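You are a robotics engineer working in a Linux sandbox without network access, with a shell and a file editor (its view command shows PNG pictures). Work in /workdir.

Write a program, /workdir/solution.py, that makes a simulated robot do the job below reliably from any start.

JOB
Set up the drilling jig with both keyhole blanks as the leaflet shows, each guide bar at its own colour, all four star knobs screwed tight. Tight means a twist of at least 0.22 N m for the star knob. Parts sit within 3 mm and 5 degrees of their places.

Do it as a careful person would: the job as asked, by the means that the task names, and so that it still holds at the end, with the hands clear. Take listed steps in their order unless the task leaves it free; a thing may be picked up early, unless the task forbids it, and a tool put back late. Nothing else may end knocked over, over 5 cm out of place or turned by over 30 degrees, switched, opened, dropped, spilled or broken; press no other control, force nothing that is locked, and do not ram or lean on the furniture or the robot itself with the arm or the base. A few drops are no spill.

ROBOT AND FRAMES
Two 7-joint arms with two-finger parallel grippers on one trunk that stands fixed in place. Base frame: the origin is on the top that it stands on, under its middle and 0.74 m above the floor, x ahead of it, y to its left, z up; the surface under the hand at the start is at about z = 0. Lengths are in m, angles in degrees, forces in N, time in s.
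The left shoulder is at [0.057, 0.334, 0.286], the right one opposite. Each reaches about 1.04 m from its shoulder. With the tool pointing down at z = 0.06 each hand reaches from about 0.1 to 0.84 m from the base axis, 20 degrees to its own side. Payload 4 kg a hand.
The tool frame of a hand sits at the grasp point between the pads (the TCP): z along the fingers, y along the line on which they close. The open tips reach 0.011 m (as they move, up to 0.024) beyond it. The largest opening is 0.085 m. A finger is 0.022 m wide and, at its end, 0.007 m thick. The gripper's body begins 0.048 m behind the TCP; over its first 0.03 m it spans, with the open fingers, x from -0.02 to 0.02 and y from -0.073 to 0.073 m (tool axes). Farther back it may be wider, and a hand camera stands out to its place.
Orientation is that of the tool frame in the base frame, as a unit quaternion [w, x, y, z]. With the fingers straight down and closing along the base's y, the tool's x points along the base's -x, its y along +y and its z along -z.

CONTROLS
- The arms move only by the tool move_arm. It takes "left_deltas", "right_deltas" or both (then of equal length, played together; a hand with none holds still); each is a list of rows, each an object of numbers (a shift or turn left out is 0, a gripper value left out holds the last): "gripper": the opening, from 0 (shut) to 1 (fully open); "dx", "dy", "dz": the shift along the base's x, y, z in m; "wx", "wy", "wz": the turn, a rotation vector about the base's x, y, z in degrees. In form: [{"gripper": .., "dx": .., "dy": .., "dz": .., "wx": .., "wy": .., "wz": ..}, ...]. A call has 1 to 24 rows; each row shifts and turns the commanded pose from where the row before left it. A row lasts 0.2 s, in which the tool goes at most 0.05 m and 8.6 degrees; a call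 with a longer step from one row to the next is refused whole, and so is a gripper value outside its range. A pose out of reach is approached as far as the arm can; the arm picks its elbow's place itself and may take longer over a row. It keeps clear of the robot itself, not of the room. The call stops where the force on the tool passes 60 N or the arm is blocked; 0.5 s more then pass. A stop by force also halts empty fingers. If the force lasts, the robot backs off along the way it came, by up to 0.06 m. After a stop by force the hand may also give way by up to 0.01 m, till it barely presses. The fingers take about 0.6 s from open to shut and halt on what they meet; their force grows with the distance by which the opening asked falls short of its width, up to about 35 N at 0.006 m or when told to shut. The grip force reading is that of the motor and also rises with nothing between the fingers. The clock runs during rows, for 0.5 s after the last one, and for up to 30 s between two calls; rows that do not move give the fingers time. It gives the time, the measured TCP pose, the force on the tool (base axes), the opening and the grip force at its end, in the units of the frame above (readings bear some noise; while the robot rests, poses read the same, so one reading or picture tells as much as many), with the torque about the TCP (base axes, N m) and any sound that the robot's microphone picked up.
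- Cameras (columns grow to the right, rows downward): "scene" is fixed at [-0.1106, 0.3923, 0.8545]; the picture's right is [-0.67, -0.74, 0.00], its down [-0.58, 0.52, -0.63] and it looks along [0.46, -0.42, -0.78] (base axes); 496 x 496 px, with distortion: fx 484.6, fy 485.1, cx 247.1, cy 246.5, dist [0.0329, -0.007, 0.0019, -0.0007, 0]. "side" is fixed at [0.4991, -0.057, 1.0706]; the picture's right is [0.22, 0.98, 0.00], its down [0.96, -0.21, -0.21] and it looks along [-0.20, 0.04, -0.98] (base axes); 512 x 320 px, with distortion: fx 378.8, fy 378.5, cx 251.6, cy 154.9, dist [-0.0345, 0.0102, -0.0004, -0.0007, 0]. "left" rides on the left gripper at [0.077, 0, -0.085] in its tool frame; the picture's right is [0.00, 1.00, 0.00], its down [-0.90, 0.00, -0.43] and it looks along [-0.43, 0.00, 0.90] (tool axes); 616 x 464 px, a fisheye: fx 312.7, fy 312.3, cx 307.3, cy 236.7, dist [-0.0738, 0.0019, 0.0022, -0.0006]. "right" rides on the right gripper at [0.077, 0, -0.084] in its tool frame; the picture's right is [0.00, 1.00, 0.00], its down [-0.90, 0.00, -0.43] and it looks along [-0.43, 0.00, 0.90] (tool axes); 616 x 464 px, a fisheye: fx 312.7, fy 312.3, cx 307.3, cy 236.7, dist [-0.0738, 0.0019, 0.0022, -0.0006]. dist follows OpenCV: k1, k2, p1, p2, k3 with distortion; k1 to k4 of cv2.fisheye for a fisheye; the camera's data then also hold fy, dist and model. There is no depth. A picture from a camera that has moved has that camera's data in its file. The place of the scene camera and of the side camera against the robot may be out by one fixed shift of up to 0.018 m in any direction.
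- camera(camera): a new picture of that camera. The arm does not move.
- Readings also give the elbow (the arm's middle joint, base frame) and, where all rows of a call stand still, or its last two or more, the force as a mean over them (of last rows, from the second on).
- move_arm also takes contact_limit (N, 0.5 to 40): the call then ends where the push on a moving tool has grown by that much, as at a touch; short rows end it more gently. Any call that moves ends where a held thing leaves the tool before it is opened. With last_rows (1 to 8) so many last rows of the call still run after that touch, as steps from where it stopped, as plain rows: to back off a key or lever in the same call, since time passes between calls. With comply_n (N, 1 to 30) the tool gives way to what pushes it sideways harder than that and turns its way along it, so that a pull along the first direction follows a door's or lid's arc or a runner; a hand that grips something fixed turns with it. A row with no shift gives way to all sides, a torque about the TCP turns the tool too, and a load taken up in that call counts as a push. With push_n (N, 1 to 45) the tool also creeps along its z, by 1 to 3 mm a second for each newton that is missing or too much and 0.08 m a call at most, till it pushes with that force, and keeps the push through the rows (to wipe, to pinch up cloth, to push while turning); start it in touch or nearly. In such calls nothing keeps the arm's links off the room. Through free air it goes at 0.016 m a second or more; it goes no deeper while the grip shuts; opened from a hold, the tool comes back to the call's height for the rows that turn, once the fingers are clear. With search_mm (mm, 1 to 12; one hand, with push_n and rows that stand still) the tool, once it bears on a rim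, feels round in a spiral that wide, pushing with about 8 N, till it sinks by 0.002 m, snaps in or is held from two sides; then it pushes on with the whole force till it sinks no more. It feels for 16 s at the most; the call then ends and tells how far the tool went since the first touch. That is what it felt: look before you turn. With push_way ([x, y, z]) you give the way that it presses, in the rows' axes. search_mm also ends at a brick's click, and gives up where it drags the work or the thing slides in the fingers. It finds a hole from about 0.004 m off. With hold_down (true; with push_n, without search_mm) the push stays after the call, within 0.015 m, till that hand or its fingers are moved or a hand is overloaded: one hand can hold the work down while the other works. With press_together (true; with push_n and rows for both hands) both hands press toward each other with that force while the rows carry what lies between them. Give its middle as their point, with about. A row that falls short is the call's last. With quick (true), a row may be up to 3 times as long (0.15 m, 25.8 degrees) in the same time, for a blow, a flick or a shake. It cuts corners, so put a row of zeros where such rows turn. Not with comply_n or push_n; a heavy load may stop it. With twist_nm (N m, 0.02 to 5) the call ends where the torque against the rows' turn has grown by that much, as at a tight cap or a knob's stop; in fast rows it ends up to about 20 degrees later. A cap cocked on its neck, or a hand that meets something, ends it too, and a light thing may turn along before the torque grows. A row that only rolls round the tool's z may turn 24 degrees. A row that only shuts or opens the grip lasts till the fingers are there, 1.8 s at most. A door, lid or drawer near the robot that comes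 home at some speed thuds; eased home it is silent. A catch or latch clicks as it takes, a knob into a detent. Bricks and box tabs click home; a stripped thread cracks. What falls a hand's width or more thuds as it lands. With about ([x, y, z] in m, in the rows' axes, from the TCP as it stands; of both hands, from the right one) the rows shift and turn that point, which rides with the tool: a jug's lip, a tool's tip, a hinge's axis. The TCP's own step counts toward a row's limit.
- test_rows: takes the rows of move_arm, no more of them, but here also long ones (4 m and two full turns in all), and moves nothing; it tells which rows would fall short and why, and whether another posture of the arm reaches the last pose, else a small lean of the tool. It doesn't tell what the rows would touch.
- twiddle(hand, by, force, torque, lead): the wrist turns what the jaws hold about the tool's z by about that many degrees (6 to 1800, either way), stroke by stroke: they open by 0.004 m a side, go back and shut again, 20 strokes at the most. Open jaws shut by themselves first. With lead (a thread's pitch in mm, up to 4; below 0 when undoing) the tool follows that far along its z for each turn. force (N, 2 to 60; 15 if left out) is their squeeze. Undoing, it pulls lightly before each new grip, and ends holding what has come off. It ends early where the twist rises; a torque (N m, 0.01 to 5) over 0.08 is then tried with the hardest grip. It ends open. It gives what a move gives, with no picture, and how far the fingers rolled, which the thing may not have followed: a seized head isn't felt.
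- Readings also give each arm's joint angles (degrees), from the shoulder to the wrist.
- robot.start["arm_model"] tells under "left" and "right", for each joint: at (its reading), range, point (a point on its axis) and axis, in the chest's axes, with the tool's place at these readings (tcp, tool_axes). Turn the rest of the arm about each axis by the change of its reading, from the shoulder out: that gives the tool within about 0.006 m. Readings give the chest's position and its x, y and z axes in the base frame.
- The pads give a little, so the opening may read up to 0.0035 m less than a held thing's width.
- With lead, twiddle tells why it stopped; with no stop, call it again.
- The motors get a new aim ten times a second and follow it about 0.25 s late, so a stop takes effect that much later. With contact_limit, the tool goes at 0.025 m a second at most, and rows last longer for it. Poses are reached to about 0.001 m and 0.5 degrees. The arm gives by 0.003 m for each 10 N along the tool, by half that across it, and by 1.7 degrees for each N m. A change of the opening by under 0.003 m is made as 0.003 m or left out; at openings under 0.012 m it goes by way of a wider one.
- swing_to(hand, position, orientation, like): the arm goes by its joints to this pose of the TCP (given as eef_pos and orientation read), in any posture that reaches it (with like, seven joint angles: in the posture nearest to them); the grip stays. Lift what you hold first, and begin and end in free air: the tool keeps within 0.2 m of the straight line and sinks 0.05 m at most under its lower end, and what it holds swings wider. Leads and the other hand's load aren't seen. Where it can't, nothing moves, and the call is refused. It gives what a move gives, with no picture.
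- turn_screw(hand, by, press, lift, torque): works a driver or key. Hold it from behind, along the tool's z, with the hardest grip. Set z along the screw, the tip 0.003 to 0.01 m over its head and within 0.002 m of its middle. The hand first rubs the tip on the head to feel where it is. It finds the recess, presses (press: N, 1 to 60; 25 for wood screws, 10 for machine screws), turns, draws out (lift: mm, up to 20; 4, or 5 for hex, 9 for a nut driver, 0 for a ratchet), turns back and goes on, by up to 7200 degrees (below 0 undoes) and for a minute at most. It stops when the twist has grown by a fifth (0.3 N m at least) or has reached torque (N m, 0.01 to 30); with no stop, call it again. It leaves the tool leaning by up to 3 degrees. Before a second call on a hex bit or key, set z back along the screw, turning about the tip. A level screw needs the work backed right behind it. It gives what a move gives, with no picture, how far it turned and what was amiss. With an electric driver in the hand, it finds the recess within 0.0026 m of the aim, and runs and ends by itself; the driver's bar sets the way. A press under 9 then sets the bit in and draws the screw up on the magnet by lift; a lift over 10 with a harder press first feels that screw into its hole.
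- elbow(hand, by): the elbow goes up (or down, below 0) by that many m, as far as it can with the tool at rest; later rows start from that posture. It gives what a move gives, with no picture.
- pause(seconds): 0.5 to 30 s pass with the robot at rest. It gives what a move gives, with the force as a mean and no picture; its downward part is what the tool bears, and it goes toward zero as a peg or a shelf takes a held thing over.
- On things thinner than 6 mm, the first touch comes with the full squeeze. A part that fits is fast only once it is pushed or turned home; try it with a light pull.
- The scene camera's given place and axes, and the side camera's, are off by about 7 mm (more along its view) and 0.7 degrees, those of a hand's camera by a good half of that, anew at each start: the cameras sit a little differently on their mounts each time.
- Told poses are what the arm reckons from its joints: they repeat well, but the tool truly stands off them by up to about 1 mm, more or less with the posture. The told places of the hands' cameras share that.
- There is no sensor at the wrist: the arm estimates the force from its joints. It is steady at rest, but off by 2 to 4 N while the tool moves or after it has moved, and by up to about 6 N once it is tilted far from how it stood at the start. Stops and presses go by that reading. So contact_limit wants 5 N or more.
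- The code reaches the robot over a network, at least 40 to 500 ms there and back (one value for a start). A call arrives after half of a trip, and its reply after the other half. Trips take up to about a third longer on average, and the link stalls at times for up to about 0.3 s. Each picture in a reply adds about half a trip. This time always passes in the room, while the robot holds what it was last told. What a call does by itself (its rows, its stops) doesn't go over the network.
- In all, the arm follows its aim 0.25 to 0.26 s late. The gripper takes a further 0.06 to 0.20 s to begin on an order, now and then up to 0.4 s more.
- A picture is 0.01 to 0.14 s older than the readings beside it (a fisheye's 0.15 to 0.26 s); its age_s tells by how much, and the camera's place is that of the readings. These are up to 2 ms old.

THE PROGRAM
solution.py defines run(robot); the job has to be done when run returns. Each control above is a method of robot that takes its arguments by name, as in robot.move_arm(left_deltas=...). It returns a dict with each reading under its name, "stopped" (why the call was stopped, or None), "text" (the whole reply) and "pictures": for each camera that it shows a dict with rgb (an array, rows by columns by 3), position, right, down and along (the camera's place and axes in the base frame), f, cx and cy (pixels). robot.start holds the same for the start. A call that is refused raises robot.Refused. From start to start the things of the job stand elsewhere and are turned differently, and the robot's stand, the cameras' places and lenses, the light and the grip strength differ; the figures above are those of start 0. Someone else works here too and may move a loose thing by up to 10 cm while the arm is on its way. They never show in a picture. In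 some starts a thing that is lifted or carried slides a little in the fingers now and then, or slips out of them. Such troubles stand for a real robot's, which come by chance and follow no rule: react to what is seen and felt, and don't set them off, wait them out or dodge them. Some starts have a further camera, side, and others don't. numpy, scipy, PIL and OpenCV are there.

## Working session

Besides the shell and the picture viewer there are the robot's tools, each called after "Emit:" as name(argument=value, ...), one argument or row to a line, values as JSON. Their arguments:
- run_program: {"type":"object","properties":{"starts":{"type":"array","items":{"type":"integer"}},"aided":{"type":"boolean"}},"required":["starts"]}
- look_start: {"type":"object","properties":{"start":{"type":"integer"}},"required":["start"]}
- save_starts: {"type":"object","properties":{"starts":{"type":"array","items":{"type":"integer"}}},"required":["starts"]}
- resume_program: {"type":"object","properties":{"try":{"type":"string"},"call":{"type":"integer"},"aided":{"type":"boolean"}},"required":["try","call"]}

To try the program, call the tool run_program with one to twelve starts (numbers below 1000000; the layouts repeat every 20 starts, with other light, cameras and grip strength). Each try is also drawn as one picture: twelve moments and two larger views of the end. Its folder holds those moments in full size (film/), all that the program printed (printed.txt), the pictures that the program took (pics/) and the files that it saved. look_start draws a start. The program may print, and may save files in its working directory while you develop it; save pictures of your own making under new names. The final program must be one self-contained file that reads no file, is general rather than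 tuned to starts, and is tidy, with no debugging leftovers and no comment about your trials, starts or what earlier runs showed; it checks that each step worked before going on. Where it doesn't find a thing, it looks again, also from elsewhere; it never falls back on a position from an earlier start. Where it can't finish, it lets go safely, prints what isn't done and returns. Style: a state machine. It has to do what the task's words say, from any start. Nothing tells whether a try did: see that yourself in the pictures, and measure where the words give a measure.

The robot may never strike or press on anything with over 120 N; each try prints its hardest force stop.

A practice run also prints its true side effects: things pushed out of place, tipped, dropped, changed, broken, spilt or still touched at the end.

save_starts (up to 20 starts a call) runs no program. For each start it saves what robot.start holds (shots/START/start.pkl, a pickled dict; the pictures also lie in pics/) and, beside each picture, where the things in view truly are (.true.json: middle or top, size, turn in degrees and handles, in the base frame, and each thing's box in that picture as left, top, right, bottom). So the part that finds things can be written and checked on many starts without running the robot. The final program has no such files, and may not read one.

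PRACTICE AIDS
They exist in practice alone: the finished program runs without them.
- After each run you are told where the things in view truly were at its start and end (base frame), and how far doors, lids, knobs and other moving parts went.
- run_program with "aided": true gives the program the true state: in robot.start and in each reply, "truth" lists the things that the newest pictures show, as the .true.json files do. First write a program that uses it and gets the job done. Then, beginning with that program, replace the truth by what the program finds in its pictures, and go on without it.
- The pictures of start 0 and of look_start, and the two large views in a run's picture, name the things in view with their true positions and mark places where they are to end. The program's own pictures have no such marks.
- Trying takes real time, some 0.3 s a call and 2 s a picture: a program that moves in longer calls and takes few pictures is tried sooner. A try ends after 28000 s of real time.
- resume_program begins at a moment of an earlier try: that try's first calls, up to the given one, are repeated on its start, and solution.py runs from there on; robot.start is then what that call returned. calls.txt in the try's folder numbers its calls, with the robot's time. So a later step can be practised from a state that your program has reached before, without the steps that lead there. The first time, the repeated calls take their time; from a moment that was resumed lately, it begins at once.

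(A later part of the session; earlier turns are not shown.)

```bash
cd /workdir; cat src/8_job.py | head -300
```

```text
# ---------------------------------------------------------------- the job

# seat: the part's final pose in the plate's frame.  entry: how far above it the part first meets the jig.
# caught: below this height it is guided and needs no more searching.
Step = namedtuple("Step", "kind seat entry caught")


def steps(kind, places, z, entry, caught):
    return [Step(kind, shift(x * MM, y * MM, z * MM), entry * MM, caught * MM) for x, y in places]


def twice(row):
    """Putting in one small part can unseat another, so all but the last come up again, to be checked."""
    return row + row[:-1]


LAYER, BAR_TOP, BUSH_SINK = 9.7, 57.0, 9.5
PIN_TOP = PIN_FOOT + PIN.height / MM
LEAFLET_STEPS = (
    twice(steps(PIN, PIN_HOLES, PIN_FOOT, PLATE_TOP - PIN_FOOT, 8))
    + steps(STRIP, [(x, 0) for x in ROW.values()], PLATE_TOP, STUD_TOP - PLATE_TOP, 3)
    + [step for z in PLATE_TOP + LAYER * np.array([1, 2]) for step in steps(BLANK, [(1.0, 0)], z, PIN_TOP - z, 2)]
    + [step for colour, x in ROW.items() for step in steps(BARS[colour], [(x, 0)], BAR_TOP - 29, STUD_TOP - BAR_TOP + 29, 3)]
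    + twice(steps(BUSH, [(x, side * BUSH_Y[colour]) for colour, x in ROW.items() for side in (1, -1)],
                  BAR_TOP - BUSH_SINK, BUSH_SINK, 6))
    + steps(KNOB, STUDS, BAR_TOP, STUD_TOP - BAR_TOP, 9))

SURVEY_PLACES = [(x, y) for y in (0.33, 0.1, -0.15, -0.4) for x in (-0.15, 0.15)]
IN_HAND = np.array([2 * MM, 0.4 * MM, 1 * MM, 0.005, 0.02, 0.005])      # how freely a held thing is fitted, tool axes
SLIDES = 0.0, 6 * MM, -6 * MM       # along the pads, from where it is sought
PROBES = np.array([(0, 0), (1, 0), (-1, 0), (2, 0), (-2, 0), (0, 1), (0, -1), (3, 0), (-3, 0)]) * 1.1 * MM
PLATE_PLAY = np.array([0.8 * MM, 0.8 * MM, 0.4 * MM, 0.001, 0.001, 0.004])
PUSH_FITS = 25, 45      # N, for pins and bushes
THREAD_PITCH = 1.25     # mm
TIGHT = 0.45            # N m, twice what the job asks for
MOST_SETBACKS = 14      # for one part
MOST_CALLS = 1330       # after so many calls to the robot no further part is sought

Lead = namedtuple("Lead", "kind place")     # something worth a close look


class State(Enum):
    CALIBRATE = auto()
    SURVEY = auto()
    NEXT_STEP = auto()
    FIND = auto()
    STUDY = auto()
    PLAN = auto()
    MAKE_ROOM = auto()
    PICK = auto()
    LINE_UP = auto()
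    PROBE = auto()
    SEAT = auto()
    START_THREAD = auto()
    TIGHTEN = auto()
    REGRIP = auto()
    SET_DOWN = auto()
    LET_GO = auto()
    CHECK = auto()
    RECOVER = auto()
    FINISH = auto()
    STOPPED = auto()


class Job:
    """The state machine: each state is a method that gives the next state."""

    def __init__(self, robot):
        self.robot, self.cell = robot, Cell(robot)
        self.todo, self.done = list(LEAFLET_STEPS), []
        self.album, self.leads = [], {}     # the pictures of the last survey; for each kind, where to look
        self.dismissed = []     # places at which the part that is sought has proved not to be
        self.picture = self.sighting = self.plan_made = None
        self.block = None       # the pose of the pins' block
        self.in_block = False   # the part is a pin that stands in that block
        self.held = None        # the pose of the part in the tool's frame
        self.home = None        # the tool's pose with that part seated
        self.relaying = False   # the part is on its way to the table, not to the jig
        self.unchecked = False  # a part has been let go on the jig, but not yet judged
        self.above = 0.0        # how much too high a small part was last felt to stand
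        self.tight = False      # the part is a knob that has taken the full twist
        self.mishap = False     # something has been lost from the fingers, so parts may lie anyhow
        self.setbacks = self.surveys = 0

    def run(self, state=State.CALIBRATE):
        while state is not State.STOPPED:
            try:
                state = getattr(self, state.name.lower())()
            except Setback as setback:
                print(f"{state.name}: {setback}")
                state = State.RECOVER
            checkpoint(self, state)  # DEV

    @property
    def step(self):
        return self.todo[0]

    @property
    def arm(self):
        return self.cell.arm

    def book(self, done):
        """Note the steps that are done: their parts now belong to the jig."""
        self.done = done
        self.cell.jig = BARE_JIG + [box for step in done for box in placed(step.kind.solids, step.seat)]

    def screens(self):
        """What hides the table, or shows colours that are not those of loose parts."""
        return self.cell.furniture() + placed(self.cell.jig, self.cell.plate)

    def ground(self):
        """The screens, and what else a small part is known to be able to lie on."""
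        return self.screens() + (placed(PIN_BLOCK.solids, self.block) if self.step.kind is PIN and self.block is not None else [])

    # ------------------------------------------------------------ getting to know the table

    def calibrate(self):
        """Find the plate, then learn above it how each hand's camera sits."""
        cell, pictures = self.cell, self.robot.start["pictures"]
        if not any(arm.calibrated for arm in cell.arms):
            if self.setbacks:
                for arm in cell.arms:
                    arm.glide(shift(z=0.015) @ arm.aim @ turn(z=-arm.sense * np.sign(arm.joints[6]) * 50 * DEG))
                pictures = {name: self.robot.camera(camera=name)["pictures"][name] for name in pictures}
            found = [hit for data in pictures.values() for hit in spot_plate(Picture(data), Grid((0.3, 0), 0.8, 4 * MM))]
            if not found:
                raise Setback("the plate isn't in sight")
            cell.plate = max(found, key=lambda hit: hit[0])[1]
        for arm in cell.arms:
            if not arm.calibrated:
                self.album += cell.calibrate(arm)
        return State.SURVEY

    def lookouts(self, near):
        """Places from above which the table can be seen, the nearest first; they differ in each survey."""
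        places = [np.r_[place + self.cell.random.normal(0, 0.04 * min(self.surveys, 2), 2), 0] for place in SURVEY_PLACES]
        return sorted(apply(self.cell.plate, places), key=lambda place: np.linalg.norm(place - near))

    def survey(self):
        """Look over the whole table from high up."""
        cell = self.cell
        if self.surveys:
            self.album = []
        for place in self.lookouts(self.arm.shoulder):
            try:
                self.album.append(cell.view(place, 0.38))
            except Setback as setback:
                print("survey:", setback)
        cell.leaflets = cell.leaflets or find_leaflets(self.album, cell.plate, cell.furniture())
        self.leads, self.dismissed, self.surveys = {}, [], self.surveys + 1
        return State.FIND if self.surveys > 1 else State.NEXT_STEP

    def surveyed(self, kind):
        """Where the survey shows something like this kind, the likeliest first."""
        area, spacing = WORK_AREA.at(self.cell.plate), 0.02 if kind in RIMS else 0.035
        pitch = (1.5 if kind is PIN else 2.5) * MM
        hits = [(score, T) for picture in self.album
                for score, T in spot(kind, picture, Grid(picture.eye, 0.3, pitch), self.screens(), 0.45, self.mishap)
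                if area.distance(T[None, :3, 3])[0] < 0]
        ranked = sorted(((score + 0.02 * sum(apart(T, other) < spacing for _, other in hits)
                          - max(0.0, apart(T, self.cell.plate) - 0.4), T) for score, T in hits), key=lambda hit: -hit[0])
        kept = []
        for _, T in ranked:
            if all(apart(T, other) > spacing for other in kept):
                kept.append(T)
        return [Lead(kind, T[:3, 3]) for T in kept[:7]]

    def leads_to(self, kind):
        if kind not in self.leads:
            sought = [kind] if kind is not PIN else [PIN_BLOCK, PIN] if self.surveys > 1 else [PIN_BLOCK]
            self.leads[kind] = [lead for each in sought for lead in self.surveyed(each)]
        return self.leads[kind]

    def strike_off(self, sought, T):
        """Forget the leads that point to the thing at T."""
        leads, within = self.leads_to(self.step.kind), np.inf if sought is PIN_BLOCK else 0.02
        leads[:] = [lead for lead in leads if lead.kind is not sought or apart(pose(lead.place), T) > within]

    def expect(self, place):
        """Look for the part near this place next; a stray pin waits until those in the block are out of the way."""
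        kind = self.step.kind
        leads = self.leads_to(kind)
        leads.insert(sum(lead.kind is PIN_BLOCK for lead in leads), Lead(kind, place * [1, 1, 0]))
        self.dismissed = []

    # ------------------------------------------------------------ finding one part

    def next_step(self):
        self.setbacks, self.dismissed, self.cell.failed_grips, self.tight = 0, [], [], False
        if not self.todo:
            return State.FINISH
        note(f"== {len(self.done)} {self.step.kind.name} call {self.robot.n}")  # DEV
        self.unchecked = any(step is self.step for step in self.done)
        self.book([step for step in self.done if step is not self.step])
        return State.CHECK if self.unchecked else State.FIND

    def is_new(self, kind, T):
        return all(apart(pose(middle_of(kind, T)), pose(place)) > 0.01 for place in self.dismissed)

    def find(self):
        """Look closely at the likeliest place for the next part."""
        kind, cell = self.step.kind, self.cell
        leads = self.leads_to(kind)
        if self.setbacks > MOST_SETBACKS or sum(arm.calls for arm in cell.arms) > MOST_CALLS:
            return State.FINISH
        if not leads:
            print(f"no {kind.name} is known of; looking over the table again")
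            self.setbacks += 3
            return State.SURVEY
        sought, place = lead = leads.pop(0)
        self.picture = cell.view(place, 0.2 if sought in RIMS else 0.23)
        seen = examine(sought, self.picture, place, self.ground() if sought is PIN else self.screens(), 0.15, self.mishap)
        T = next((T for T in seen if sought is PIN_BLOCK or self.is_new(sought, T)), None)
        if T is not None:
            leads.insert(0, lead)
            self.strike_off(sought, pose(middle_of(sought, T)))
            leads.insert(0, Lead(sought, middle_of(sought, T)))
        if T is None or apart(pose(leads[0].place), pose(place)) > 0.035:
            self.dismissed += [place] * (sought is not PIN_BLOCK)
            return State.FIND
        self.in_block, cell.pins = sought is PIN_BLOCK, []
        if self.in_block:
            self.block, pins = T, find_pins(self.picture, T)
            fresh = [pin for pin in pins if self.is_new(PIN, pin)]
            if not fresh:
                leads.pop(0)
                return State.FIND
            T = fresh[self.setbacks // 2 % len(fresh)]
            cell.pins = [box.at(other) for other in pins if other is not T for box in PIN.solids]
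        self.behold(T)
        doubtful = sought in RIMS and (self.mishap or self.setbacks or attitude(T) != UPRIGHT or level_of(kind, T) > 2 * MM)
        return State.STUDY if doubtful else State.PLAN

    def behold(self, T):
        """Note where the part is, and what the last close picture shows round it."""
        kind, middle = self.step.kind, middle_of(self.step.kind, T)
        knobs = [other for other in examine(KNOB, self.picture, middle, self.screens(), 0.1)
                 if apart(pose(middle_of(KNOB, other)), pose(middle)) > 0.015]
        level = level_of(kind, T) if kind in RIMS and not self.in_block else 0.0
        clutter = clutter_round(self.picture, middle, self.screens() + placed(kind.solids, T), level)
        self.sighting = Sighting(T, clutter, [box.at(other) for other in knobs for box in KNOB.solids])

    def study(self):
        """Look at a small part from two more sides, to tell which way up it is and what it lies on."""
        kind, cell, T = self.step.kind, self.cell, self.sighting.pose
        middle, rims, pictures = middle_of(kind, T), apply(T, RIMS[kind]).reshape(-1, 3), [self.picture]
        toward = np.arctan2(*(cell.plate[:3, 3] - middle)[1::-1])
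        for bearing in toward + np.array([-45, 45, 135, -135, 0, 90, -90]) * DEG:
            if len(pictures) < 3:
                try:
                    picture = cell.view(apply(planar(*middle[:2], bearing), [0.085, 0, 0]), 0.2)
                    pictures += [picture] * bool(picture.shows(rims, cell.furniture()).mean() > 0.95)
                except Setback as setback:
                    print("looking from another side:", setback)
        fit = locate(kind, pictures, middle, self.ground())
        note(f"   studied {len(pictures)} {mm(middle_of(kind, fit.pose))} tilt {np.arccos(np.clip(fit.pose[2, 2], -1, 1)) / DEG:.0f} level {level_of(kind, fit.pose) * 1e3:.1f} {fit.score:.2f}")  # DEV
        if fit.score < least_fit(kind, fit.pose) - 0.06:
            self.dismissed.append(middle)
            raise Setback(f"that is no {kind.name}, or it has been moved")
        self.behold(fit.pose)
        return State.PLAN

    def plan(self):
        self.plan_made = seating_plan(self.cell, self.step.kind, self.sighting, self.cell.plate @ self.step.seat)
        self.relaying = self.plan_made is None
        return State.MAKE_ROOM if self.relaying else State.PICK

    def make_room(self):
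        """No hand can take the part straight to its seat: find free table on which to put it for a better grip."""
        kind, seat, T = self.step.kind, self.cell.plate @ self.step.seat, self.sighting.pose
        if best_plan(self.cell, self.sighting, holds_on(kind, T), twins(kind, T, kind.period), self.sighting.clutter):
            for place in self.lookouts(T[:3, 3])[:6]:
                floor = not_bare(self.cell.view(place, 0.38), self.screens())
                self.plan_made = relay_plan(self.cell, kind, self.sighting, seat, floor)
                if self.plan_made:
                    self.setbacks += 1
                    return State.PICK
        leads = self.leads_to(kind)
        leads[:] = leads[1:] + leads[:1]
        self.dismissed += [middle_of(kind, T)] * (len(leads) > 1)
        raise Setback(f"no hand can take the {kind.name} from where it is")

    # ------------------------------------------------------------ moving one part

    def pick(self):
        """Measure the part again from just above, go down round it, shut the fingers and lift it."""
        (kind, _, entry, _), cell, (_, arm, grip, T, _) = self.step, self.cell, self.plan_made
        p = self.plan_made; note(f"   plan {arm.name} cost {p.cost:.1f} grip {show(grip.tool @ POINTING_DOWN)}" + f" relay to {show(p.goal)}" * self.relaying)  # DEV
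        cell.failed_grips.append(T @ grip.tool)
        cell.travel(arm, HOVER @ T @ grip.tool, opening=grip.width + 2 * grip.gap)
        picture = cell.look()
        if self.in_block:
            fit = measure(PIN_BLOCK, picture, self.block, 3 * MM, cell.pins + placed(PIN.solids, T))
            fit = fit._replace(pose=fit.pose @ inverse(self.block) @ T)
        elif kind in RIMS:
            fit = settle(kind, [picture], T)
        else:
            fit = measure(kind, picture, T, 4 * MM, self.screens())
        note(f"   again {show(inverse(T) @ fit.pose)} {fit.score:.2f} {fit.count}")  # DEV
```

```bash
cd /workdir; sed -n 301,560p src/8_job.py
```

```text
        spin = rotation_between(T, fit.pose)[2] * bool(kind.period or attitude(T) == LYING)
        lying_pin = kind is PIN and attitude(T) == LYING        # its ends are hard to make out
        if fit.score < (0.4 if kind is KNOB else 0.5) or apart(fit.pose, T) > (4.5 + 2 * lying_pin) * MM or abs(spin) > 15 * DEG:
            raise Setback(f"the {kind.name} isn't where it was")
        T = pose(np.r_[fit.pose[:2, 3], T[2, 3]], (turn(z=spin) @ T)[:3, :3])
        arm.glide(shift(z=0.035) @ T @ grip.tool)
        dip = shift(z=-PIN_DIP * lying_pin)
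        if arm.move(dip @ T @ grip.tool, 5 * MM, contact_limit=7) and (arm.T - T @ grip.tool)[2, 3] > 2 * MM:
            raise Setback("the fingers met something")
        tool = arm.T
        arm.grip(0.0)
        note(f"   gripped {arm.opening * 1e3:.1f} off {show(inverse(T @ grip.tool) @ tool)}")  # DEV
        if not self.holding():
            self.dismissed += [middle_of(kind, T)] * (arm.opening < 2 * MM)
            raise Setback(f"the fingers didn't close on the {kind.name}")
        slip = inverse(tool) @ T @ grip.tool        # the pads put right all but what lies in their plane
        self.held = shift(slip[0, 3], 0, slip[2, 3]) @ turn(y=rotation_between(np.eye(4), slip)[1]) @ inverse(grip.tool)
        self.plan_made = self.plan_made._replace(source=T)
        self.strike_off(kind, pose(middle_of(kind, T)))
        arm.rise(max(0.03, entry + 0.01))
        self.confirm_hold()
        return State.SET_DOWN if self.relaying else State.LINE_UP

    def holding(self):
        return -4.5 * MM < self.arm.opening - self.plan_made.grip.width < 2.5 * MM

    def confirm_hold(self):
        if not self.holding():
            raise Setback(f"the {self.step.kind.name} has left the fingers")

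    def load(self):
        return placed(self.step.kind.solids, self.held)

    def line_up(self):
        """Carry the part over its seat, and measure it and the plate in one picture."""
        (kind, _, entry, _), arm, cell = self.step, self.arm, self.cell
        seat = inverse(cell.plate) @ self.plan_made.goal
        self.home = arm.plate @ seat @ inverse(self.held)
        cell.travel(arm, shift(z=entry + 0.015) @ self.home, self.load())
        picture = cell.look()
        self.confirm_hold()
        in_the_way = placed(cell.jig[1:], arm.plate) + placed(self.load(), arm.T)
        plate = picture.fit(PLATE.edges, arm.plate, PLATE_PLAY, (4, 3, 2), in_the_way)
        note(f"   at seat {mm((plate.pose @ seat - arm.plate @ seat)[:3, 3])} {plate.score:.2f} {plate.count} open {arm.opening * 1e3:.1f} call {self.robot.n}")  # DEV
        if kind not in RIMS:        # it may have slid in the fingers
            fits = [picture.fit(kind.edges, arm.T @ shift(x) @ self.held, IN_HAND, (6, 4, 2), frame=arm.T) for x in SLIDES]
            part = max(fits, key=lambda fit: fit.score + 0.05 * (fit is fits[0]))
            note(f"   held {show(inverse(arm.T) @ part.pose @ inverse(self.held))} {' '.join(f'{f.score:.2f}' for f in fits)} {part.count}")  # DEV
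            if part.score > 0.6:
                self.held = inverse(arm.T) @ part.pose
            elif part.score < 0.5 and self.setbacks < 3:
                self.put_back()
                raise Setback(f"the {kind.name} isn't held as it should be")
        if attitude(self.plan_made.source) == LYING:        # seen from so low, the hole itself is the surer mark
            mouth = shift(z=entry) @ arm.plate @ self.step.seat
            self.home = shift(*hole_offset(picture, mouth, BORES[kind], placed(self.load(), arm.T))) @ self.home
            return State.PROBE
        seen = plate.pose if plate.score > 0.8 else arm.plate
        self.home = planar(*seen[:2, 3], heading(seen)) @ seat @ inverse(self.held)
        return State.SEAT

    def height(self):
        return self.arm.T[2, 3] - self.home[2, 3]

    def probe(self):
        """A part that was taken lying is held by little and would turn if dragged: tap for the hole, mainly along the pads."""
        (_, _, entry, caught), arm = self.step, self.arm
        across = self.home[:3, 1]
        for offset in PROBES @ [np.cross(across, UP), across]:
            over = shift(*offset[:2], entry + 6 * MM) @ self.home
            arm.follow([shift(z=(over - arm.aim)[2, 3]) @ arm.aim, over])
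            for _ in range(2):      # the first stop may be a false one
                arm.lower(self.home[2, 3] - 3 * MM, 7)
                note(f"   probe {mm(offset[:2])} {mm((arm.T - self.home)[:3, 3])} F {arm.force}")  # DEV
                self.confirm_hold()
                if self.height() < caught:
                    return State.LET_GO
        arm.rise(6 * MM)
        return State.SEAT

    def seat(self):
        """Lower the part; wherever it is held up, feel round for the way on."""
        (kind, _, entry, caught), arm = self.step, self.arm
        arm.glide(shift(z=entry + 7 * MM) @ self.home)
        if kind is BLANK:       # the pins stand loose and may lean in: circling takes it past their tops
            way = np.c_[np.tile(circle(1.5 * MM, corners=8), (6, 1)), entry + np.linspace(2 * MM, -4 * MM, 48)]
            arm.follow([shift(*point) @ self.home for point in way[:-1]] + [shift(z=way[-1, 2]) @ self.home],
                       free=False, contact_limit=12)
        for attempt in range(5):
            arm.lower(self.home[2, 3] - 3 * MM, 8)
            note(f"   down {show(arm.T @ inverse(self.home)).split(']')[1]}] {mm((arm.T - self.home)[:3, 3])} F {arm.force}")  # DEV
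            self.confirm_hold()
            if kind is KNOB and self.height() < caught + 6 * MM * (attempt > self.setbacks % 3):
                return State.START_THREAD       # the hand stands higher if the knob has slid in the fingers
            if self.height() < caught:
                return State.LET_GO
            if 0 < attempt < 4:     # the first stop may be a false one
                arm.press(12, search_mm=4)
                note(f"   searched {show(arm.T @ inverse(self.home)).split(']')[1]}] {mm((arm.T - self.home)[:3, 3])} F {arm.force}")  # DEV
        raise Setback(f"the {kind.name} doesn't go home")

    def start_thread(self):
        """Turn the knob under a light push, and try it with a light pull."""
        arm = self.arm
        arm.follow([arm.aim @ turn(z=angle) for angle in np.linspace(0, FIRST_TURN, 11)[1:]], push_n=6)
        before = self.height()
        note(f"   turned {mm((arm.T - self.home)[:3, 3])} q7 {arm.joints[6] / DEG:.0f}")  # DEV
        arm.move(shift(z=11 * MM) @ arm.aim, MM, contact_limit=12)
        arm.forget_aim()
        note(f"   pulled {mm((arm.T - self.home)[:3, 3])}")  # DEV
        self.confirm_hold()
        if self.height() > before + 3 * MM:
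            raise Setback("the thread hasn't caught")
        return State.TIGHTEN if self.height() < self.step.caught else State.LET_GO

    def tighten(self):
        """Screw the knob down until it takes the full twist."""
        arm, self.held, self.unchecked, self.tight = self.arm, None, True, False
        while not self.tight:
            if self.height() < -3 * MM:
                raise Setback("the knob doesn't get tight")
            before = self.height()
            reply = arm.call("twiddle", hand=arm.name, by=1800, force=25, torque=TIGHT, lead=THREAD_PITCH)
            note(f"   twiddle {mm((arm.T - self.home)[:3, 3])} {reply['fingers rolled']} {reply['stopped']}")  # DEV
            arm.forget_aim()
            arm.shut, self.tight = False, "torque asked for" in str(reply["stopped"])
            if not self.tight and self.height() > before - 0.5 * MM:
                raise Setback("the knob doesn't go down its thread")
        return State.LET_GO

    def regrip(self):
        """Put the open fingers round a knob that stands on its stud but isn't tight."""
        _, arm, grip, *_ = self.plan_made
        self.cell.travel(arm, shift(z=0.035) @ self.home, opening=grip.width + 12 * MM)
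        arm.lower(self.home[2, 3] + max(self.above - MM, 0.0), 7)
        return State.TIGHTEN

    def set_down(self):
        """Put the part on the table, or back where it was."""
        arm, goal = self.arm, self.plan_made.goal
        T = goal @ inverse(self.held)
        self.cell.travel(arm, shift(z=0.035) @ T, self.load())
        self.confirm_hold()
        arm.lower(T[2, 3] - 8 * MM, 6)
        note(f"   set down {mm((arm.T - T)[:3, 3])}")  # DEV
        if self.in_block and (arm.T - T)[2, 3] > 8 * MM:
            arm.press(10, search_mm=4)
        self.expect(middle_of(self.step.kind, goal))
        return State.LET_GO

    def release(self):
        if self.arm.shut:
            self.arm.grip(max(self.arm.opening, self.plan_made.grip.width) + 5 * MM)
        self.held = None

    def let_go(self):
        self.unchecked = not self.relaying
        self.release()
        self.arm.rise(0.035 if self.step.kind in RIMS else 0.05)
        return State.FIND if self.relaying else State.CHECK

    def check(self):
        """Small parts are felt for, large ones looked at; one that isn't in its place is sought again."""
        (kind, seat, *_), cell = self.step, self.cell
        place = apply(cell.plate, seat[:3, 3])
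        if kind in RIMS:
            self.above = self.feel_top()
            good = -2.5 * MM < self.above < (2.8 if kind is KNOB else 1.8) * MM
            if kind is KNOB and self.above > -2.5 * MM and not (good and self.tight):
                self.setbacks += 2
                return State.REGRIP if self.setbacks <= MOST_SETBACKS else State.FINISH
        else:
            good = self.shows_seated(cell.look()) or self.shows_seated(cell.view(place, 0.24))
        self.unchecked = False
        if not good:
            self.lose(place)
            raise Setback(f"the {kind.name} isn't in its place")
        self.book(self.done + [self.todo.pop(0)])
        return State.NEXT_STEP

    def shows_seated(self, picture):
        kind, T = self.step.kind, self.arm.plate @ self.step.seat
        fit = measure(kind, picture, T, 5 * MM, placed(STUD_SOLIDS, self.arm.plate))
        note(f"   check {show(inverse(T) @ fit.pose)} {fit.score:.2f} {fit.count}")  # DEV
        off = max(apart(fit.pose, T), abs((fit.pose - T)[2, 3]) - MM, 0.04 * abs(rotation_between(T, fit.pose)[2]))
        return fit.score > 0.5 and off < min(2.0 + 0.3 * self.setbacks, 2.8) * MM

    def feel_top(self):
        """Put the shut fingertips on the part and press it home if need be; gives how much too high it stands."""
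        kind, seat, *_ = self.step
        arm, T = touching_plan(self.cell, apply(seat, kind.height * UP))
        self.cell.travel(arm, shift(z=0.017) @ T, opening=0.0)
        met = arm.lower(T[2, 3] - 4 * MM, 6)
        for force in PUSH_FITS if met and kind is not KNOB else ():
            if (arm.T - T)[2, 3] > MM:
                note(f"   high {(arm.T - T)[2, 3] * 1e3:.1f}")  # DEV
                arm.press(force)
        above = (arm.T - T)[2, 3]
        note(f"   felt {above * 1e3:.1f} {met}")  # DEV
        arm.rise(0.025)
        return above

    # ------------------------------------------------------------ trouble and the end

    def lose(self, place):
        self.mishap = True
        self.expect(place)

    def put_back(self):
        self.relaying, self.plan_made = True, self.plan_made._replace(goal=self.plan_made.source)

    def recover(self):
        """Get the hand clear, then go on from what it holds, or look for the part again."""
        arm, self.setbacks = self.arm, self.setbacks + 1
        if self.setbacks > (MOST_SETBACKS + 4 if self.surveys else 4):
            return State.FINISH
        if arm is None:
            return State.CALIBRATE
        note(f"   recover call {self.robot.n} at {show(arm.T @ POINTING_DOWN)} open {arm.opening * 1e3:.1f}")  # DEV
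        arm.forget_aim()
        low = arm.T[2, 3] < 0.14
        if self.held is not None:
            place = middle_of(self.step.kind, arm.T @ self.held)
            stuck = self.holding() and low and arm.move(HOVER @ arm.aim, 0.01, contact_limit=30)
            if not stuck and self.holding():
                if self.relaying or self.setbacks % 3 == 0 or self.setbacks > MOST_SETBACKS:
                    self.put_back()
                    return State.SET_DOWN
                return State.LINE_UP
            self.lose(place)
            self.unchecked = not self.relaying and apart(pose(place), self.plan_made.goal) < 0.01
        self.release()
        if low:
            arm.move(HOVER @ arm.aim, 0.01, contact_limit=30)
        return State.CHECK if self.unchecked else State.FIND if self.surveys else State.CALIBRATE

    def finish(self):
        """Let go of anything still held, say what isn't done, and take the hands out of the way."""
        undone = {id(step): step.kind.name for step in self.todo if all(step is not other for other in self.done)}
        if undone:
            print("Not done:", ", ".join(undone.values()))
        actions = [self.put_down] * (self.held is not None)
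        for action in actions + [partial(self.cell.park, arm) for arm in self.cell.arms if self.arm]:
            try:
                action()
            except Setback as setback:
                print("finishing:", setback)
        return State.STOPPED

    def put_down(self):
        self.arm.lower(0.02, 6)
        self.let_go()


def run(robot):
    Job(robot).run()
```

```bash
cd /workdir; cat src/2_models.py; cat src/5_arm.py
```

```text
# ---------------------------------------------------------------- what things look like

# Directions in RGB along which the inside of an outline exceeds its outside.
RED, BLUE, WOOD = np.array([0.8, -0.45, -0.4]), np.array([-0.75, -0.3, 0.55]), np.array([0.85, 0.4, -0.3])
GOLD, LIGHT = np.array([0.7, 0.3, -0.65]), np.array([0.65, 0.6, 0.45])

# Points along edges, with outward normals, colour steps, and whether a side face can lie beyond.
Edges = namedtuple("Edges", "points normals tones walled")


def joined(*edges):
    return Edges(*(np.concatenate(column) for column in zip(*edges)))


def circle(radius, x=0.0, y=0.0, corners=24):
    angle = np.arange(corners) * 2 * np.pi / corners
    return np.c_[x + radius * np.cos(angle), y + radius * np.sin(angle)]


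def rectangle(half_x, half_y, x=0.0, y=0.0):
    return np.array([[-1, -1], [1, -1], [1, 1], [-1, 1]]) * [half_x, half_y] + np.array([x, y], float)


def widened(outline, by):
    return cv2.convexHull((outline[:, None] + circle(by, corners=8)).reshape(-1, 2).astype(np.float32))[:, 0]


def mirrored(half):
    """The outline whose left half, from +x round to -x, is given."""
    return np.array(half + [(x, -y) for x, y in reversed(half)], float)


def outline_edges(outline, z, tone, walled=False, pitch=4.0):
    """Edges along an anticlockwise outline at height z."""
    points, normals = [], []
    for a, b in zip(outline, np.roll(outline, -1, axis=0)):
        count = max(1, int(np.linalg.norm(b - a) / pitch))
        points += [np.r_[a + (b - a) * (i + 0.5) / count, z] * MM for i in range(count)]
        normals += [np.cross(np.r_[unit(b - a), 0], UP)] * count
    return Edges(np.array(points), np.array(normals), np.tile(tone, (len(points), 1)),
                 np.full(len(points), walled))


def hole_edges(centres, radius, z, tone=LIGHT):
    return joined(*(outline_edges(circle(radius, x, y), z, -tone) for x, y in centres))


@dataclass(eq=False)
class Kind:
    name: str
    colour: str             # the colour class that marks it
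    outline: np.ndarray     # of its top face, mm
    height: float
    period: float           # the turn that maps it on itself, 0 if it is round
    edges: Edges
    solids: list


def prism(name, colour, tone, outline, height, period, *marks, solids=None):
    low, high = outline.min(axis=0), outline.max(axis=0)
    solids = solids or [Box.span((low[0], high[0]), (low[1], high[1]), (0, height))]
    edges = joined(outline_edges(outline, height, tone, walled=True), *marks)
    return Kind(name, colour, outline, height * MM, period, edges, solids)


# The jig's plate: x points to its red end.
PLATE_TOP = 18.0
ROW = {"red": 47.0, "blue": -47.0}
STUD_Y, STUD_TOP = 82.0, 68.0
STUDS = [(x, side * STUD_Y) for x in ROW.values() for side in (1, -1)]
PIN_HOLES = [(71.8, 56.85), (71.8, 0.0), (71.8, -56.85), (-70.0, 44.6), (-71.9, 0.0), (-70.0, -44.6)]
BUSH_Y = {"red": 45.2, "blue": 37.0}
PIN_BORE, BUSH_BORE = 4.05, 5.2     # the radii of the holes' mouths
PATCHES = [(colour, rectangle(21, 22.85, x, side * 85.1)) for colour, x in ROW.items() for side in (1, -1)]
PLATE = prism("plate", "grey", LIGHT, rectangle(97.8, 109.9, x=1.0), PLATE_TOP, 2 * np.pi,
              hole_edges(PIN_HOLES, PIN_BORE, PLATE_TOP),
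              *(outline_edges(patch, PLATE_TOP, RED if colour == "red" else BLUE) for colour, patch in PATCHES))
STUD_SOLIDS = [cylinder(4, (PLATE_TOP, STUD_TOP), x, y) for x, y in STUDS]
BARE_JIG = PLATE.solids + STUD_SOLIDS

# Round the work, in the plate's frame: the wall behind the leaflet, and the table's far ends, where anything may stand.
WALL = Box.span((450, 1000), (-1500, 1500), (0, 1500))
FAR_ENDS = [Box.span((-600, 450), (side * 660, side * 1500), (0, 150)) for side in (1, -1)]
WORK_AREA = Box.span((-420, 380), (-580, 580), (-100, 100))
LEAFLET_WIDTH, LEAFLET_LEAN = 425.0, turn(y=-61 * DEG)


def leaflet(foot, ends):
    """The room that a leaflet takes whose foot runs along the y axis of a pose, between these ends."""
    return Box.span((0, 335), ends, (-150, 0)).at(foot @ LEAFLET_LEAN)


ANY_LEAFLET = leaflet(shift(0.21), (-1000, 1000))

RACK_TOP = 18.0     # the blanks lie on a rack

# The block in which the pins stand.
PIN_SEATS = [(x, y) for x in (-18.0, 18.0) for y in (-36.0, 0.0, 36.0)]
PIN_BLOCK = prism("pin block", "wood", WOOD, rectangle(34, 52), 18.7, np.pi)
PIN_FOOT = 5.0      # how far above the table a pin stands, in the block and in the plate

STUD_HOLES = [(0, STUD_Y), (0, -STUD_Y)]
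PIN = prism("locating pin", "steel", LIGHT, circle(3.4), 46, 0, solids=[cylinder(4, (0, 46))])
STRIP = prism("backing strip", "wood", WOOD, rectangle(15, 95.1), 10, np.pi, hole_edges(STUD_HOLES, 4.5, 10))
KEYHOLE = mirrored([(19.4, 2), (17.7, 6.1), (14.1, 9.7), (10, 11.3), (6, 11.3), (2, 9.9), (-4.5, 6.05),
                    (-9.5, 6.05), (-9.8, 12), (-22.5, 0.2)])
BLANK = prism("keyhole blank", "wood", WOOD,
              mirrored([(66.2, 36.1), (80, 46), (80, 52.95), (-80, 39), (-80, 28), (-68, 18)]), 10, 2 * np.pi,
              outline_edges(KEYHOLE, 10, -WOOD, pitch=2.5))
BARS = {colour: prism(colour + " guide bar", colour, tone, rectangle(12.1, 95), 29, np.pi,
                      hole_edges(STUD_HOLES, 4.5, 29, unit(tone + LIGHT)),
                      hole_edges([(0, BUSH_Y[colour]), (0, -BUSH_Y[colour])], BUSH_BORE, 29, unit(tone + 0.3 * LIGHT)))
        for colour, tone in (("red", RED), ("blue", BLUE))}
BUSH = prism("drill bush", "gold", GOLD, circle(7.7), 21, 0, solids=[cylinder(4.5, (0, 9.5)), cylinder(7.6, (9.5, 21))])
BORES = {PIN: PIN_BORE, BUSH: BUSH_BORE}
STAR = circle(1, corners=48) * (14.3 + 2.0 * np.cos(np.arange(48) * np.pi / 4))[:, None]
KNOB = prism("star knob", "dark", -LIGHT, STAR, 28, np.pi / 3, solids=[cylinder(9, (0, 16)), cylinder(16.3, (16, 28))])

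# The small parts: the rims of the cylinders that make up their silhouettes, and the tilts at which they come to rest.
LOBES = [cylinder(13.3, (16, 28))] + [cylinder(4.3, (16, 28), x, y) for x, y in circle(12, corners=6)]
RIMS = {kind: np.array([box.rims() for box in boxes])
        for kind, boxes in ((PIN, [cylinder(3.7, (0, 46))]), (BUSH, BUSH.solids), (KNOB, KNOB.solids[:1] + LOBES))}
LEANING = 65
TILTS = {PIN: (0, 90, LEANING), BUSH: (0, 90, 180), KNOB: (0, 70, 180, 90)}
UPRIGHT, LYING, UPSIDE_DOWN = range(3)
# The patch of colour by which each is first spotted: its outline, height and period.
SMALL_MARKS = {PIN: (rectangle(21, 2.2), 0.012, np.pi), BUSH: (BUSH.outline, 0.018, 0), KNOB: (circle(14), 0.024, 0)}
LEAST_PATCH = {PIN: 0.55, BUSH: 0.4, KNOB: 0.3}
LEAST_FIT = {PIN: 0.7, BUSH: 0.76, KNOB: 0.46}
WOOD_TOPS = 10 * MM, 19 * MM        # of strips, racks and blocks, on which a small part may have landed
HIGHEST_REST = 58 * MM              # above the guide bars nothing stays lying


def tilted(kind, x, y, z, yaw, tilt):
    """The pose of a small part with its middle at x, y, z; a knob on its side has two lobes down."""
    return planar(x, y, yaw, z) @ turn(y=tilt) @ turn(z=kind.period / 2) @ shift(z=-kind.height / 2)


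def middle_of(kind, T):
    return apply(T, kind.height / 2 * UP)


def level_of(kind, T):
    return apply(T, RIMS[kind])[..., 2].min()


def resting(kind, tilt):
    """The pose of a small part that rests on the origin."""
    T = tilted(kind, 0, 0, 0, 0, tilt * DEG)
    return shift(z=-level_of(kind, T)) @ T


def attitude(T):
    return UPRIGHT if T[2, 2] > 0.7 else LYING if T[2, 2] > -0.7 else UPSIDE_DOWN


# ---------------------------------------------------------------- the robot's own shape

FULL_OPENING = 0.085
POINTING_DOWN = turn(y=np.pi)
CAMERA_AT = np.array([0.077, 0.0, -0.085])
TRUNK = [cylinder(50, (0, 100)), Box.span((-124, 70), (-37, 37), (97, 125)),
         cylinder(20, (0, 900)).at(shift(-0.012, 0, 0.115) @ turn(y=-13.4 * DEG))]


def tip_reach(opening):
    """How far the fingertips stand beyond the TCP."""
    return np.sqrt(0.05715 ** 2 - (opening / 2 - 0.0052) ** 2) - 0.0330


def finger_boxes(opening):
    face, tip = opening / 2 / MM, tip_reach(opening) / MM
    links = [(11, (0, 7), (tip - 38, tip)), (11, (7, 14), (tip - 40, tip - 6.5)),
             (15, (-1, 32), (tip - 56, tip - 38)), (20, (-4, min(40, 73 - face)), (-48, tip - 54))]
    return [Box.span((-x, x), side * (face + np.array(y)), z) for x, y, z in links for side in (1, -1)]


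PALM = Box.span((-20, 20), (-73, 73), (-100, -48))
HAND_BODY = [PALM, cylinder(40, (-150, -100)), cylinder(47, (-310, -150)),
             Box.span((-58, -30), (-21, 21), (-126, -86)), Box.span((40, 97), (-18, 18), (-128, -80)),
             Box.span((30, 92), (-47, 47), (-185, -133))]


# ---------------------------------------------------------------- one arm

class Setback(Exception):
    """A step did not work; the state machine looks again and retries."""


class Refusal(Setback):
    """The robot did not accept a call, so nothing has moved."""


Posture = namedtuple("Posture", "joints slack links")
ROW_KEYS = ("dx", "dy", "dz", "wx", "wy", "wz")


def tool_pose(position, yaw, pitch=0.0):
    """A tool that points down; pitch leans its wrist toward the side of its camera."""
    return shift(*position) @ turn(z=yaw) @ turn(y=-pitch) @ POINTING_DOWN


def between(A, B, step):
    """Poses from A (left out) to B, one for each row."""
    way, spin = B[:3, 3] - A[:3, 3], rotation_between(A, B)
    count = int(np.ceil(max(1, np.linalg.norm(way) / step, np.linalg.norm(spin) / (7 * DEG))))
    return [pose(A[:3, 3] + t * way, (turn(*(t * spin)) @ A)[:3, :3]) for t in np.arange(1, count + 1) / count]


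def angle_about(axis, a, b):
    return np.arctan2(axis @ np.cross(a, b), a @ b)


class Arm:
    """Moves one hand, and keeps track of the pose that it was last told."""

    def __init__(self, robot, readings, name):
        self.robot, self.readings, self.name = robot, readings, name
        model = robot.start["arm_model"][name]
        chest = pose(robot.start["chest position"], np.array(robot.start["chest axes"]).T)
        points = apply(chest, model["point"] + [model["tcp"]])
        self.hinges = list(zip(points, np.array(model["axis"]) @ chest[:3, :3].T, np.array(model["at"]) * DEG))
        self.tool = chest @ pose(model["tcp"], Rotation.from_matrix(np.array(model["tool_axes"]).T).as_matrix())
        self.shoulder = np.r_[points[0, :2], points[1, 2]]
        self.upper, self.fore, self.last = np.linalg.norm(np.diff(points[1::2], axis=0), axis=1)
        self.sense = -np.sign(model["axis"][0][2])
        self.aim, self.doubt = self.T, 0.0
        self.mount, self.grey = np.eye(4), np.zeros(3)
        self.plate = None       # the plate's pose as this arm reckons it
        self.calibrated = self.parked = False
        self.shut = False       # the fingers have been told to shut
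        self.calls = 0

    @property
    def T(self):
        w, *xyz = self.readings[self.name + "_orientation"]
        return pose(self.readings[self.name + "_eef_pos"], Rotation.from_quat(xyz + [w]).as_matrix())

    @property
    def opening(self):
        return self.readings[self.name + "_opening"]

    @property
    def joints(self):
        return np.array(self.readings[self.name + "_joint angles"]) * DEG

    @property
    def force(self):
        return np.array(self.readings[self.name + "_wrist_force"])

    def bearing(self, T):
        wrist = T[:3, 3] - self.last * T[:3, 2] - self.shoulder
        return np.arctan2(wrist[1], wrist[0])

    def posture(self, T):
        """The joint angles for a tool pose with the elbow up, the reach to spare, and the elbow and wrist."""
        wrist = T[:3, 3] - self.last * T[:3, 2]
        way = wrist - self.shoulder
        span = np.linalg.norm(way)
        slack = min(span - 0.262, self.upper + self.fore - 0.008 - span, np.hypot(*way[:2]) - 0.1)
        lift = np.arccos(np.clip((span ** 2 + self.upper ** 2 - self.fore ** 2) / (2 * span * self.upper), -1, 1))
        hinge = unit(np.cross(UP, way))
        upper = (turn(*(-lift * hinge))[:3, :3]) @ way / span
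        elbow = self.shoulder + self.upper * upper
        fore = unit(wrist - elbow)
        bend = unit(np.cross(fore, T[:3, 2]))
        bend *= np.sign(bend @ hinge + 1e-9)
        joints = np.array([-self.sense * self.bearing(T), angle_about(hinge, UP, upper), 0,
                           angle_about(hinge, upper, fore), self.sense * angle_about(fore, hinge, bend),
                           angle_about(bend, fore, T[:3, 2]), self.sense * angle_about(T[:3, 2], bend, -T[:3, 1])])
        return Posture(joints, min(slack, (112 * DEG - abs(joints[5])) * 0.3), (elbow, wrist))

    def forward(self, joints):
        """The tool's pose, and the elbow and wrist, at these joint angles."""
        T, points = np.eye(4), []
        for (point, axis, zero), angle in zip(self.hinges, joints):
            points.append(apply(T, point))
            T = T @ shift(*point) @ turn(*((angle - zero) * axis)) @ shift(*-point)
        return T @ self.tool, (points[3], points[5])

    def spine(self, links):
        """Points along the middle of the upper arm and the forearm."""
        elbow, wrist = links
        return np.vstack([np.linspace(self.shoulder, elbow, 7)[2:], np.linspace(elbow, wrist, 7)[1:]])

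    def call(self, control, **arguments):
        self.calls += 1
        try:
            reply = getattr(self.robot, control)(**arguments)
        except self.robot.Refused as refusal:
            raise Refusal(f"{control} was refused: {refusal}") from None
        self.readings.update({key: value for key, value in reply.items() if key != "pictures"})
        return reply

    def rows(self, poses):
        steps = zip([self.aim] + poses, poses)
        return [dict(zip(ROW_KEYS, map(float, np.r_[B[:3, 3] - A[:3, 3], rotation_between(A, B) / DEG])))
                for A, B in steps]

    def forget_aim(self):
        self.aim, self.doubt = self.T, 10.0

    def follow(self, poses, free=True, opening=None, **options):
        """Run through the poses, one row each; gives why the arm stopped, or None.

        After a free move the reading scatters about the aim, so it refines what is known of the aim.
        """
        while poses:
            part, poses = poses[:24], poses[24:]
            rows = self.rows(part)
            if opening is not None:
                rows[0]["gripper"], self.shut = float(np.clip(opening / FULL_OPENING, 0, 1)), opening == 0
            stopped = self.call("move_arm", **{self.name + "_deltas": rows}, **options)["stopped"]
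            if stopped or "push_n" in options or "comply_n" in options:
                self.forget_aim()
                return stopped
            self.aim = part[-1]
        if free:
            gain = (self.doubt + 0.05) / (self.doubt + 1.05)
            self.aim = pose(self.aim[:3, 3] + gain * (self.T - self.aim)[:3, 3],
                            (turn(*gain * rotation_between(self.aim, self.T)) @ self.aim)[:3, :3])
            self.doubt = gain
        return None

    def move(self, goal, step=0.025, **options):
        return self.follow(between(self.aim, goal, step), **options)

    def glide(self, goal, step=0.025, **options):
        """A straight move on which nothing should be met."""
        stopped = self.move(goal, step, **options)
        if stopped:
            raise Setback("stopped on the way: " + stopped)

    def grip(self, opening):
        self.follow([self.aim], free=False, opening=opening)

    def swing(self, goal, joints, splits=3):
        """Go by the joints; a swing that is refused is made in two halves."""
        x, y, z, w = Rotation.from_matrix(goal[:3, :3]).as_quat()
        try:
            stopped = self.call("swing_to", hand=self.name, position=goal[:3, 3].tolist(), orientation=[w, x, y, z],
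                                like=(joints / DEG).tolist())["stopped"]
        except Refusal:
            if not splits:
                raise
            halfway = (self.joints + joints) / 2
            self.swing(self.forward(halfway)[0], halfway, splits - 1)
            self.swing(goal, joints, splits - 1)
            return
        self.forget_aim()
        if stopped:
            raise Setback("stopped on the way: " + stopped)

    def press(self, force, **options):
        """Push straight down until the hand sinks no further."""
        self.follow([self.aim] * (2 if options else 10), push_n=force, push_way=[0, 0, -1], **options)

    def lower(self, z, limit):
        """Go straight down to height z; gives whether something was met before that."""
        return bool(self.move(shift(z=min(z - self.aim[2, 3], -MM)) @ self.aim, 4 * MM, contact_limit=limit))

    def rise(self, by, **options):
        """Go straight up; after a push the aim lies deeper than the hand, so a second move may be needed."""
        goal = shift(z=by) @ self.aim
        for _ in range(2):
            self.glide(goal, 0.01, **options)
            if abs((self.T - goal)[2, 3]) < 3 * MM:
                break

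    def solids(self):
        elbow, wrist = self.forward(self.joints)[1]
        return [rod(self.shoulder, elbow, 0.05), rod(elbow, wrist, 0.05)] + placed(HAND_BODY, self.T)
```

```bash
cd /workdir; grep -n "== " runs/033_start116/notes.txt | tail -8; awk '/== 10 /{f=1} f' runs/033_start116/notes.txt | head -90 | cut -c1-160
```

```text
59:== 6 locating pin call 242
61:== 6 backing strip call 247
73:== 7 backing strip call 274
82:== 8 keyhole blank call 298
91:== 9 keyhole blank call 330
100:== 10 red guide bar call 356
109:== 11 blue guide bar call 380
118:== 12 drill bush call 409
== 10 red guide bar call 356
   red guide bar [343.5 -198.4 -0.7][-0.0 0.0 -172.7] 0.99 202
   plan right cost 3.0 grip [-0.0 -22.0 44.7][0.0 -0.0 90.0]
   again [0.2 0.4 0.0][0.0 0.0 0.0] 0.96 196
   gripped 24.1 off [0.4 0.5 0.3][0.0 -0.2 0.0]
   at seat [0.4 0.3 0.0] 0.99 142 open 24.1 call 374
   held [0.3 -0.1 1.5][0.0 -0.4 0.0] 0.66 0.59 0.48 88
   down [0.1 0.0 -0.1] [0.4 0.5 3.0] F [-0.4 -0.5  3.7]
   check [0.9 0.2 2.0][-0.1 -0.0 0.0] 0.85 157
== 11 blue guide bar call 380
   blue guide bar [280.7 -223.1 -0.8][0.0 -0.0 3.8] 0.91 202
   plan left cost 4.6 grip [-0.0 -22.0 44.7][0.0 -0.0 90.0]
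   again [0.6 0.4 0.2][-0.0 -0.0 -0.0] 0.94 202
   gripped 24.1 off [-0.0 -0.6 0.8][0.1 0.1 0.3]
   at seat [0.2 0.3 0.3] 1.00 134 open 24.1 call 403
   held [0.3 -0.3 -0.2][0.0 -0.5 0.1] 0.75 0.43 0.57 120
   down [0.1 0.3 0.1] [0.1 -0.8 -0.4] F [-0.1  2.8 -0.7]
   check [-0.2 0.2 -1.0][0.0 -0.0 -0.0] 0.85 152
== 12 drill bush call 409
   drill bush [378.8 119.5 0.0][0.0 0.0 -9.8] 1.04 1
   plan left cost 4.5 grip [-0.0 0.0 35.1][0.0 -0.0 0.0]
   again [0.7 0.5 0.0][0.0 0.0 20.2] 0.94 1
   gripped 16.0 off [0.1 0.0 0.3][-0.1 -0.0 -0.2]
   at seat [0.2 0.1 -0.2] 0.98 142 open 16.0 call 427
   down [-0.0 0.1 -0.2] [0.1 -0.4 14.2] F [-0.6  0.8  1.1]
   down [0.0 0.0 -0.2] [0.2 -0.5 14.2] F [-1.   0.5  0.7]
   searched [-0.2 0.3 -0.1] [2.7 1.4 4.5] F [ 1.3 -0.3  0.7]
   down [-0.2 0.3 -0.1] [2.7 1.4 4.5] F [0.9 0.  1.7]
   high 4.7
   high 4.6
   felt 4.5 True
CHECK: the drill bush isn't in its place
   recover call 440 at [312.3 83.7 120.3][-0.0 -0.1 -0.1] open 0.0
   drill bush [313.4 86.9 57.0][0.0 0.0 11.5] 1.03 1
   studied 3 [313.4 87.2 62.4] tilt 0 level 51.9 0.70
STUDY: that is no drill bush, or it has been moved
   recover call 461 at [433.4 129.5 101.2][-5.1 11.1 51.4] open 85.3
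   drill bush [313.7 87.3 57.0][0.0 0.0 3.8] 1.02 1
   drill bush [369.6 174.1 0.0][0.0 0.0 1.6] 0.97 1
   drill bush [368.9 173.8 0.0][0.0 0.0 -2.7] 1.09 1
   studied 3 [369.2 173.8 10.5] tilt 0 level 0.0 1.01
   plan left cost 3.2 grip [-0.0 0.0 35.1][0.0 -0.0 0.0]
   again [0.0 0.0 0.0][0.0 0.0 0.0] 0.98 1
   gripped 16.0 off [-0.3 -0.3 -0.4][-0.1 -0.0 -0.2]
   at seat [0.1 0.8 -0.1] 0.98 127 open 16.0 call 494
   down [-0.1 -0.2 -0.4] [0.7 -0.2 23.5] F [ 1.3  1.7 -0.7]
   down [-0.2 -0.2 -0.4] [0.3 0.0 20.0] F [2.3 1.9 1.3]
   searched [-0.3 -0.1 -0.2] [-0.6 3.0 16.9] F [ 1.1 -1.1  4.9]
   down [-0.3 -0.1 -0.2] [-1.7 4.0 16.8] F [-0.9 -0.2 -0.1]
   searched [-0.1 -0.3 -0.2] [-5.9 4.5 16.4] F [ 2.6 -2.6  6. ]
   down [-0.1 -0.3 -0.2] [-6.4 5.5 16.0] F [ 2.8  0.1 -0.1]
   searched [-0.5 -0.8 -0.3] [-9.1 8.4 10.9] F [0.3 0.2 1.5]
   down [-0.5 -0.8 -0.3] [-9.3 8.6 10.9] F [0.9 0.6 2.4]
SEAT: the drill bush doesn't go home
   recover call 503 at [302.7 94.8 93.9][-0.6 -0.8 14.7] open 16.0
   set down [-0.1 -0.6 -5.8]
   drill bush [367.8 172.8 0.0][0.0 0.0 0.0] 1.08 1
   studied 3 [367.8 172.8 10.5] tilt 0 level 0.0 1.02
   plan left cost 3.5 grip [-0.0 0.0 35.1][0.0 -0.0 0.0]
   again [0.3 0.5 0.0][0.0 0.0 14.7] 0.97 1
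   gripped 16.0 off [-0.1 -0.5 0.6][0.1 0.3 -0.1]
   at seat [0.2 0.2 0.2] 0.98 93 open 16.0 call 538
   down [-0.3 -0.3 0.1] [0.5 -0.6 21.3] F [-0.5 -0.8  0.2]
   down [-0.3 -0.3 0.1] [0.6 -0.8 21.3] F [-0.4  0.1  1. ]
   searched [-0.3 -0.4 -1.3] [2.1 0.0 21.1] F [-1.2  1.3  7.6]
   down [-0.2 -0.4 -0.4] [2.0 0.3 21.2] F [2.6 2.5 0.1]
   searched [-0.1 -0.1 -1.3] [2.5 1.5 20.8] F [-3.   1.3 10.3]
   down [-0.1 -0.1 -0.3] [2.9 1.2 20.7] F [ 1.   1.6 -0.6]
   searched [-0.0 -0.1 0.3] [4.1 1.8 20.5] F [-0.9  0.3  7.5]
   down [-0.1 -0.2 0.1] [4.3 1.7 20.5] F [ 1.3  2.5 -0.3]
SEAT: the drill bush doesn't go home
   recover call 547 at [315.9 87.3 102.5][0.7 -0.2 -164.9] open 16.0
   at seat [0.1 0.2 0.3] 1.00 91 open 16.0 call 551
   down [-0.1 -0.2 0.1] [1.0 -0.3 20.3] F [0.5 1.2 0.7]
   down [-0.1 -0.2 0.1] [1.0 -0.1 20.3] F [1.3 0.3 0. ]
   searched [-0.0 0.1 -1.3] [1.5 1.0 20.2] F [-1.6  1.3  8.1]
   down [-0.2 0.1 -0.5] [1.5 1.5 20.3] F [0.4 0.5 0.5]
   searched [-0.3 0.2 0.2] [2.2 1.9 20.2] F [-1.4  1.4 11.4]
   down [-0.3 0.1 0.3] [2.4 1.8 20.3] F [0.8 0.9 0.7]
   searched [-0.3 0.3 -1.2] [3.1 3.7 20.1] F [0.  1.5 9.1]
   down [0.1 0.4 -0.2] [3.2 3.3 20.2] F [1.3 1.6 1.4]
SEAT: the drill bush doesn't go home
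   recover call 560 at [314.7 88.8 102.2][-0.2 0.3 -165.2] open 16.0
   at seat [-0.1 -0.1 0.1] 0.98 91 open 16.0 call 564
   down [0.2 -0.1 -0.1] [0.4 -0.0 20.1] F [ 1.3  2.2 -0.2]
   down [0.2 -0.1 -0.1] [0.4 -0.0 20.1] F [ 1.2  1.  -0.4]
   searched [-0.2 -0.1 0.8] [2.3 -0.2 20.1] F [-0.3  1.9  9.1]
   down [-0.2 -0.1 0.2] [2.5 -0.6 20.1] F [0.8 0.3 0.4]
   searched [-0.1 -0.1 0.3] [3.2 -0.1 19.8] F [-2.   2.5  6.2]
   down [-0.0 -0.2 0.3] [3.4 -0.1 19.8] F [-0.2  0.5 -0.7]
```

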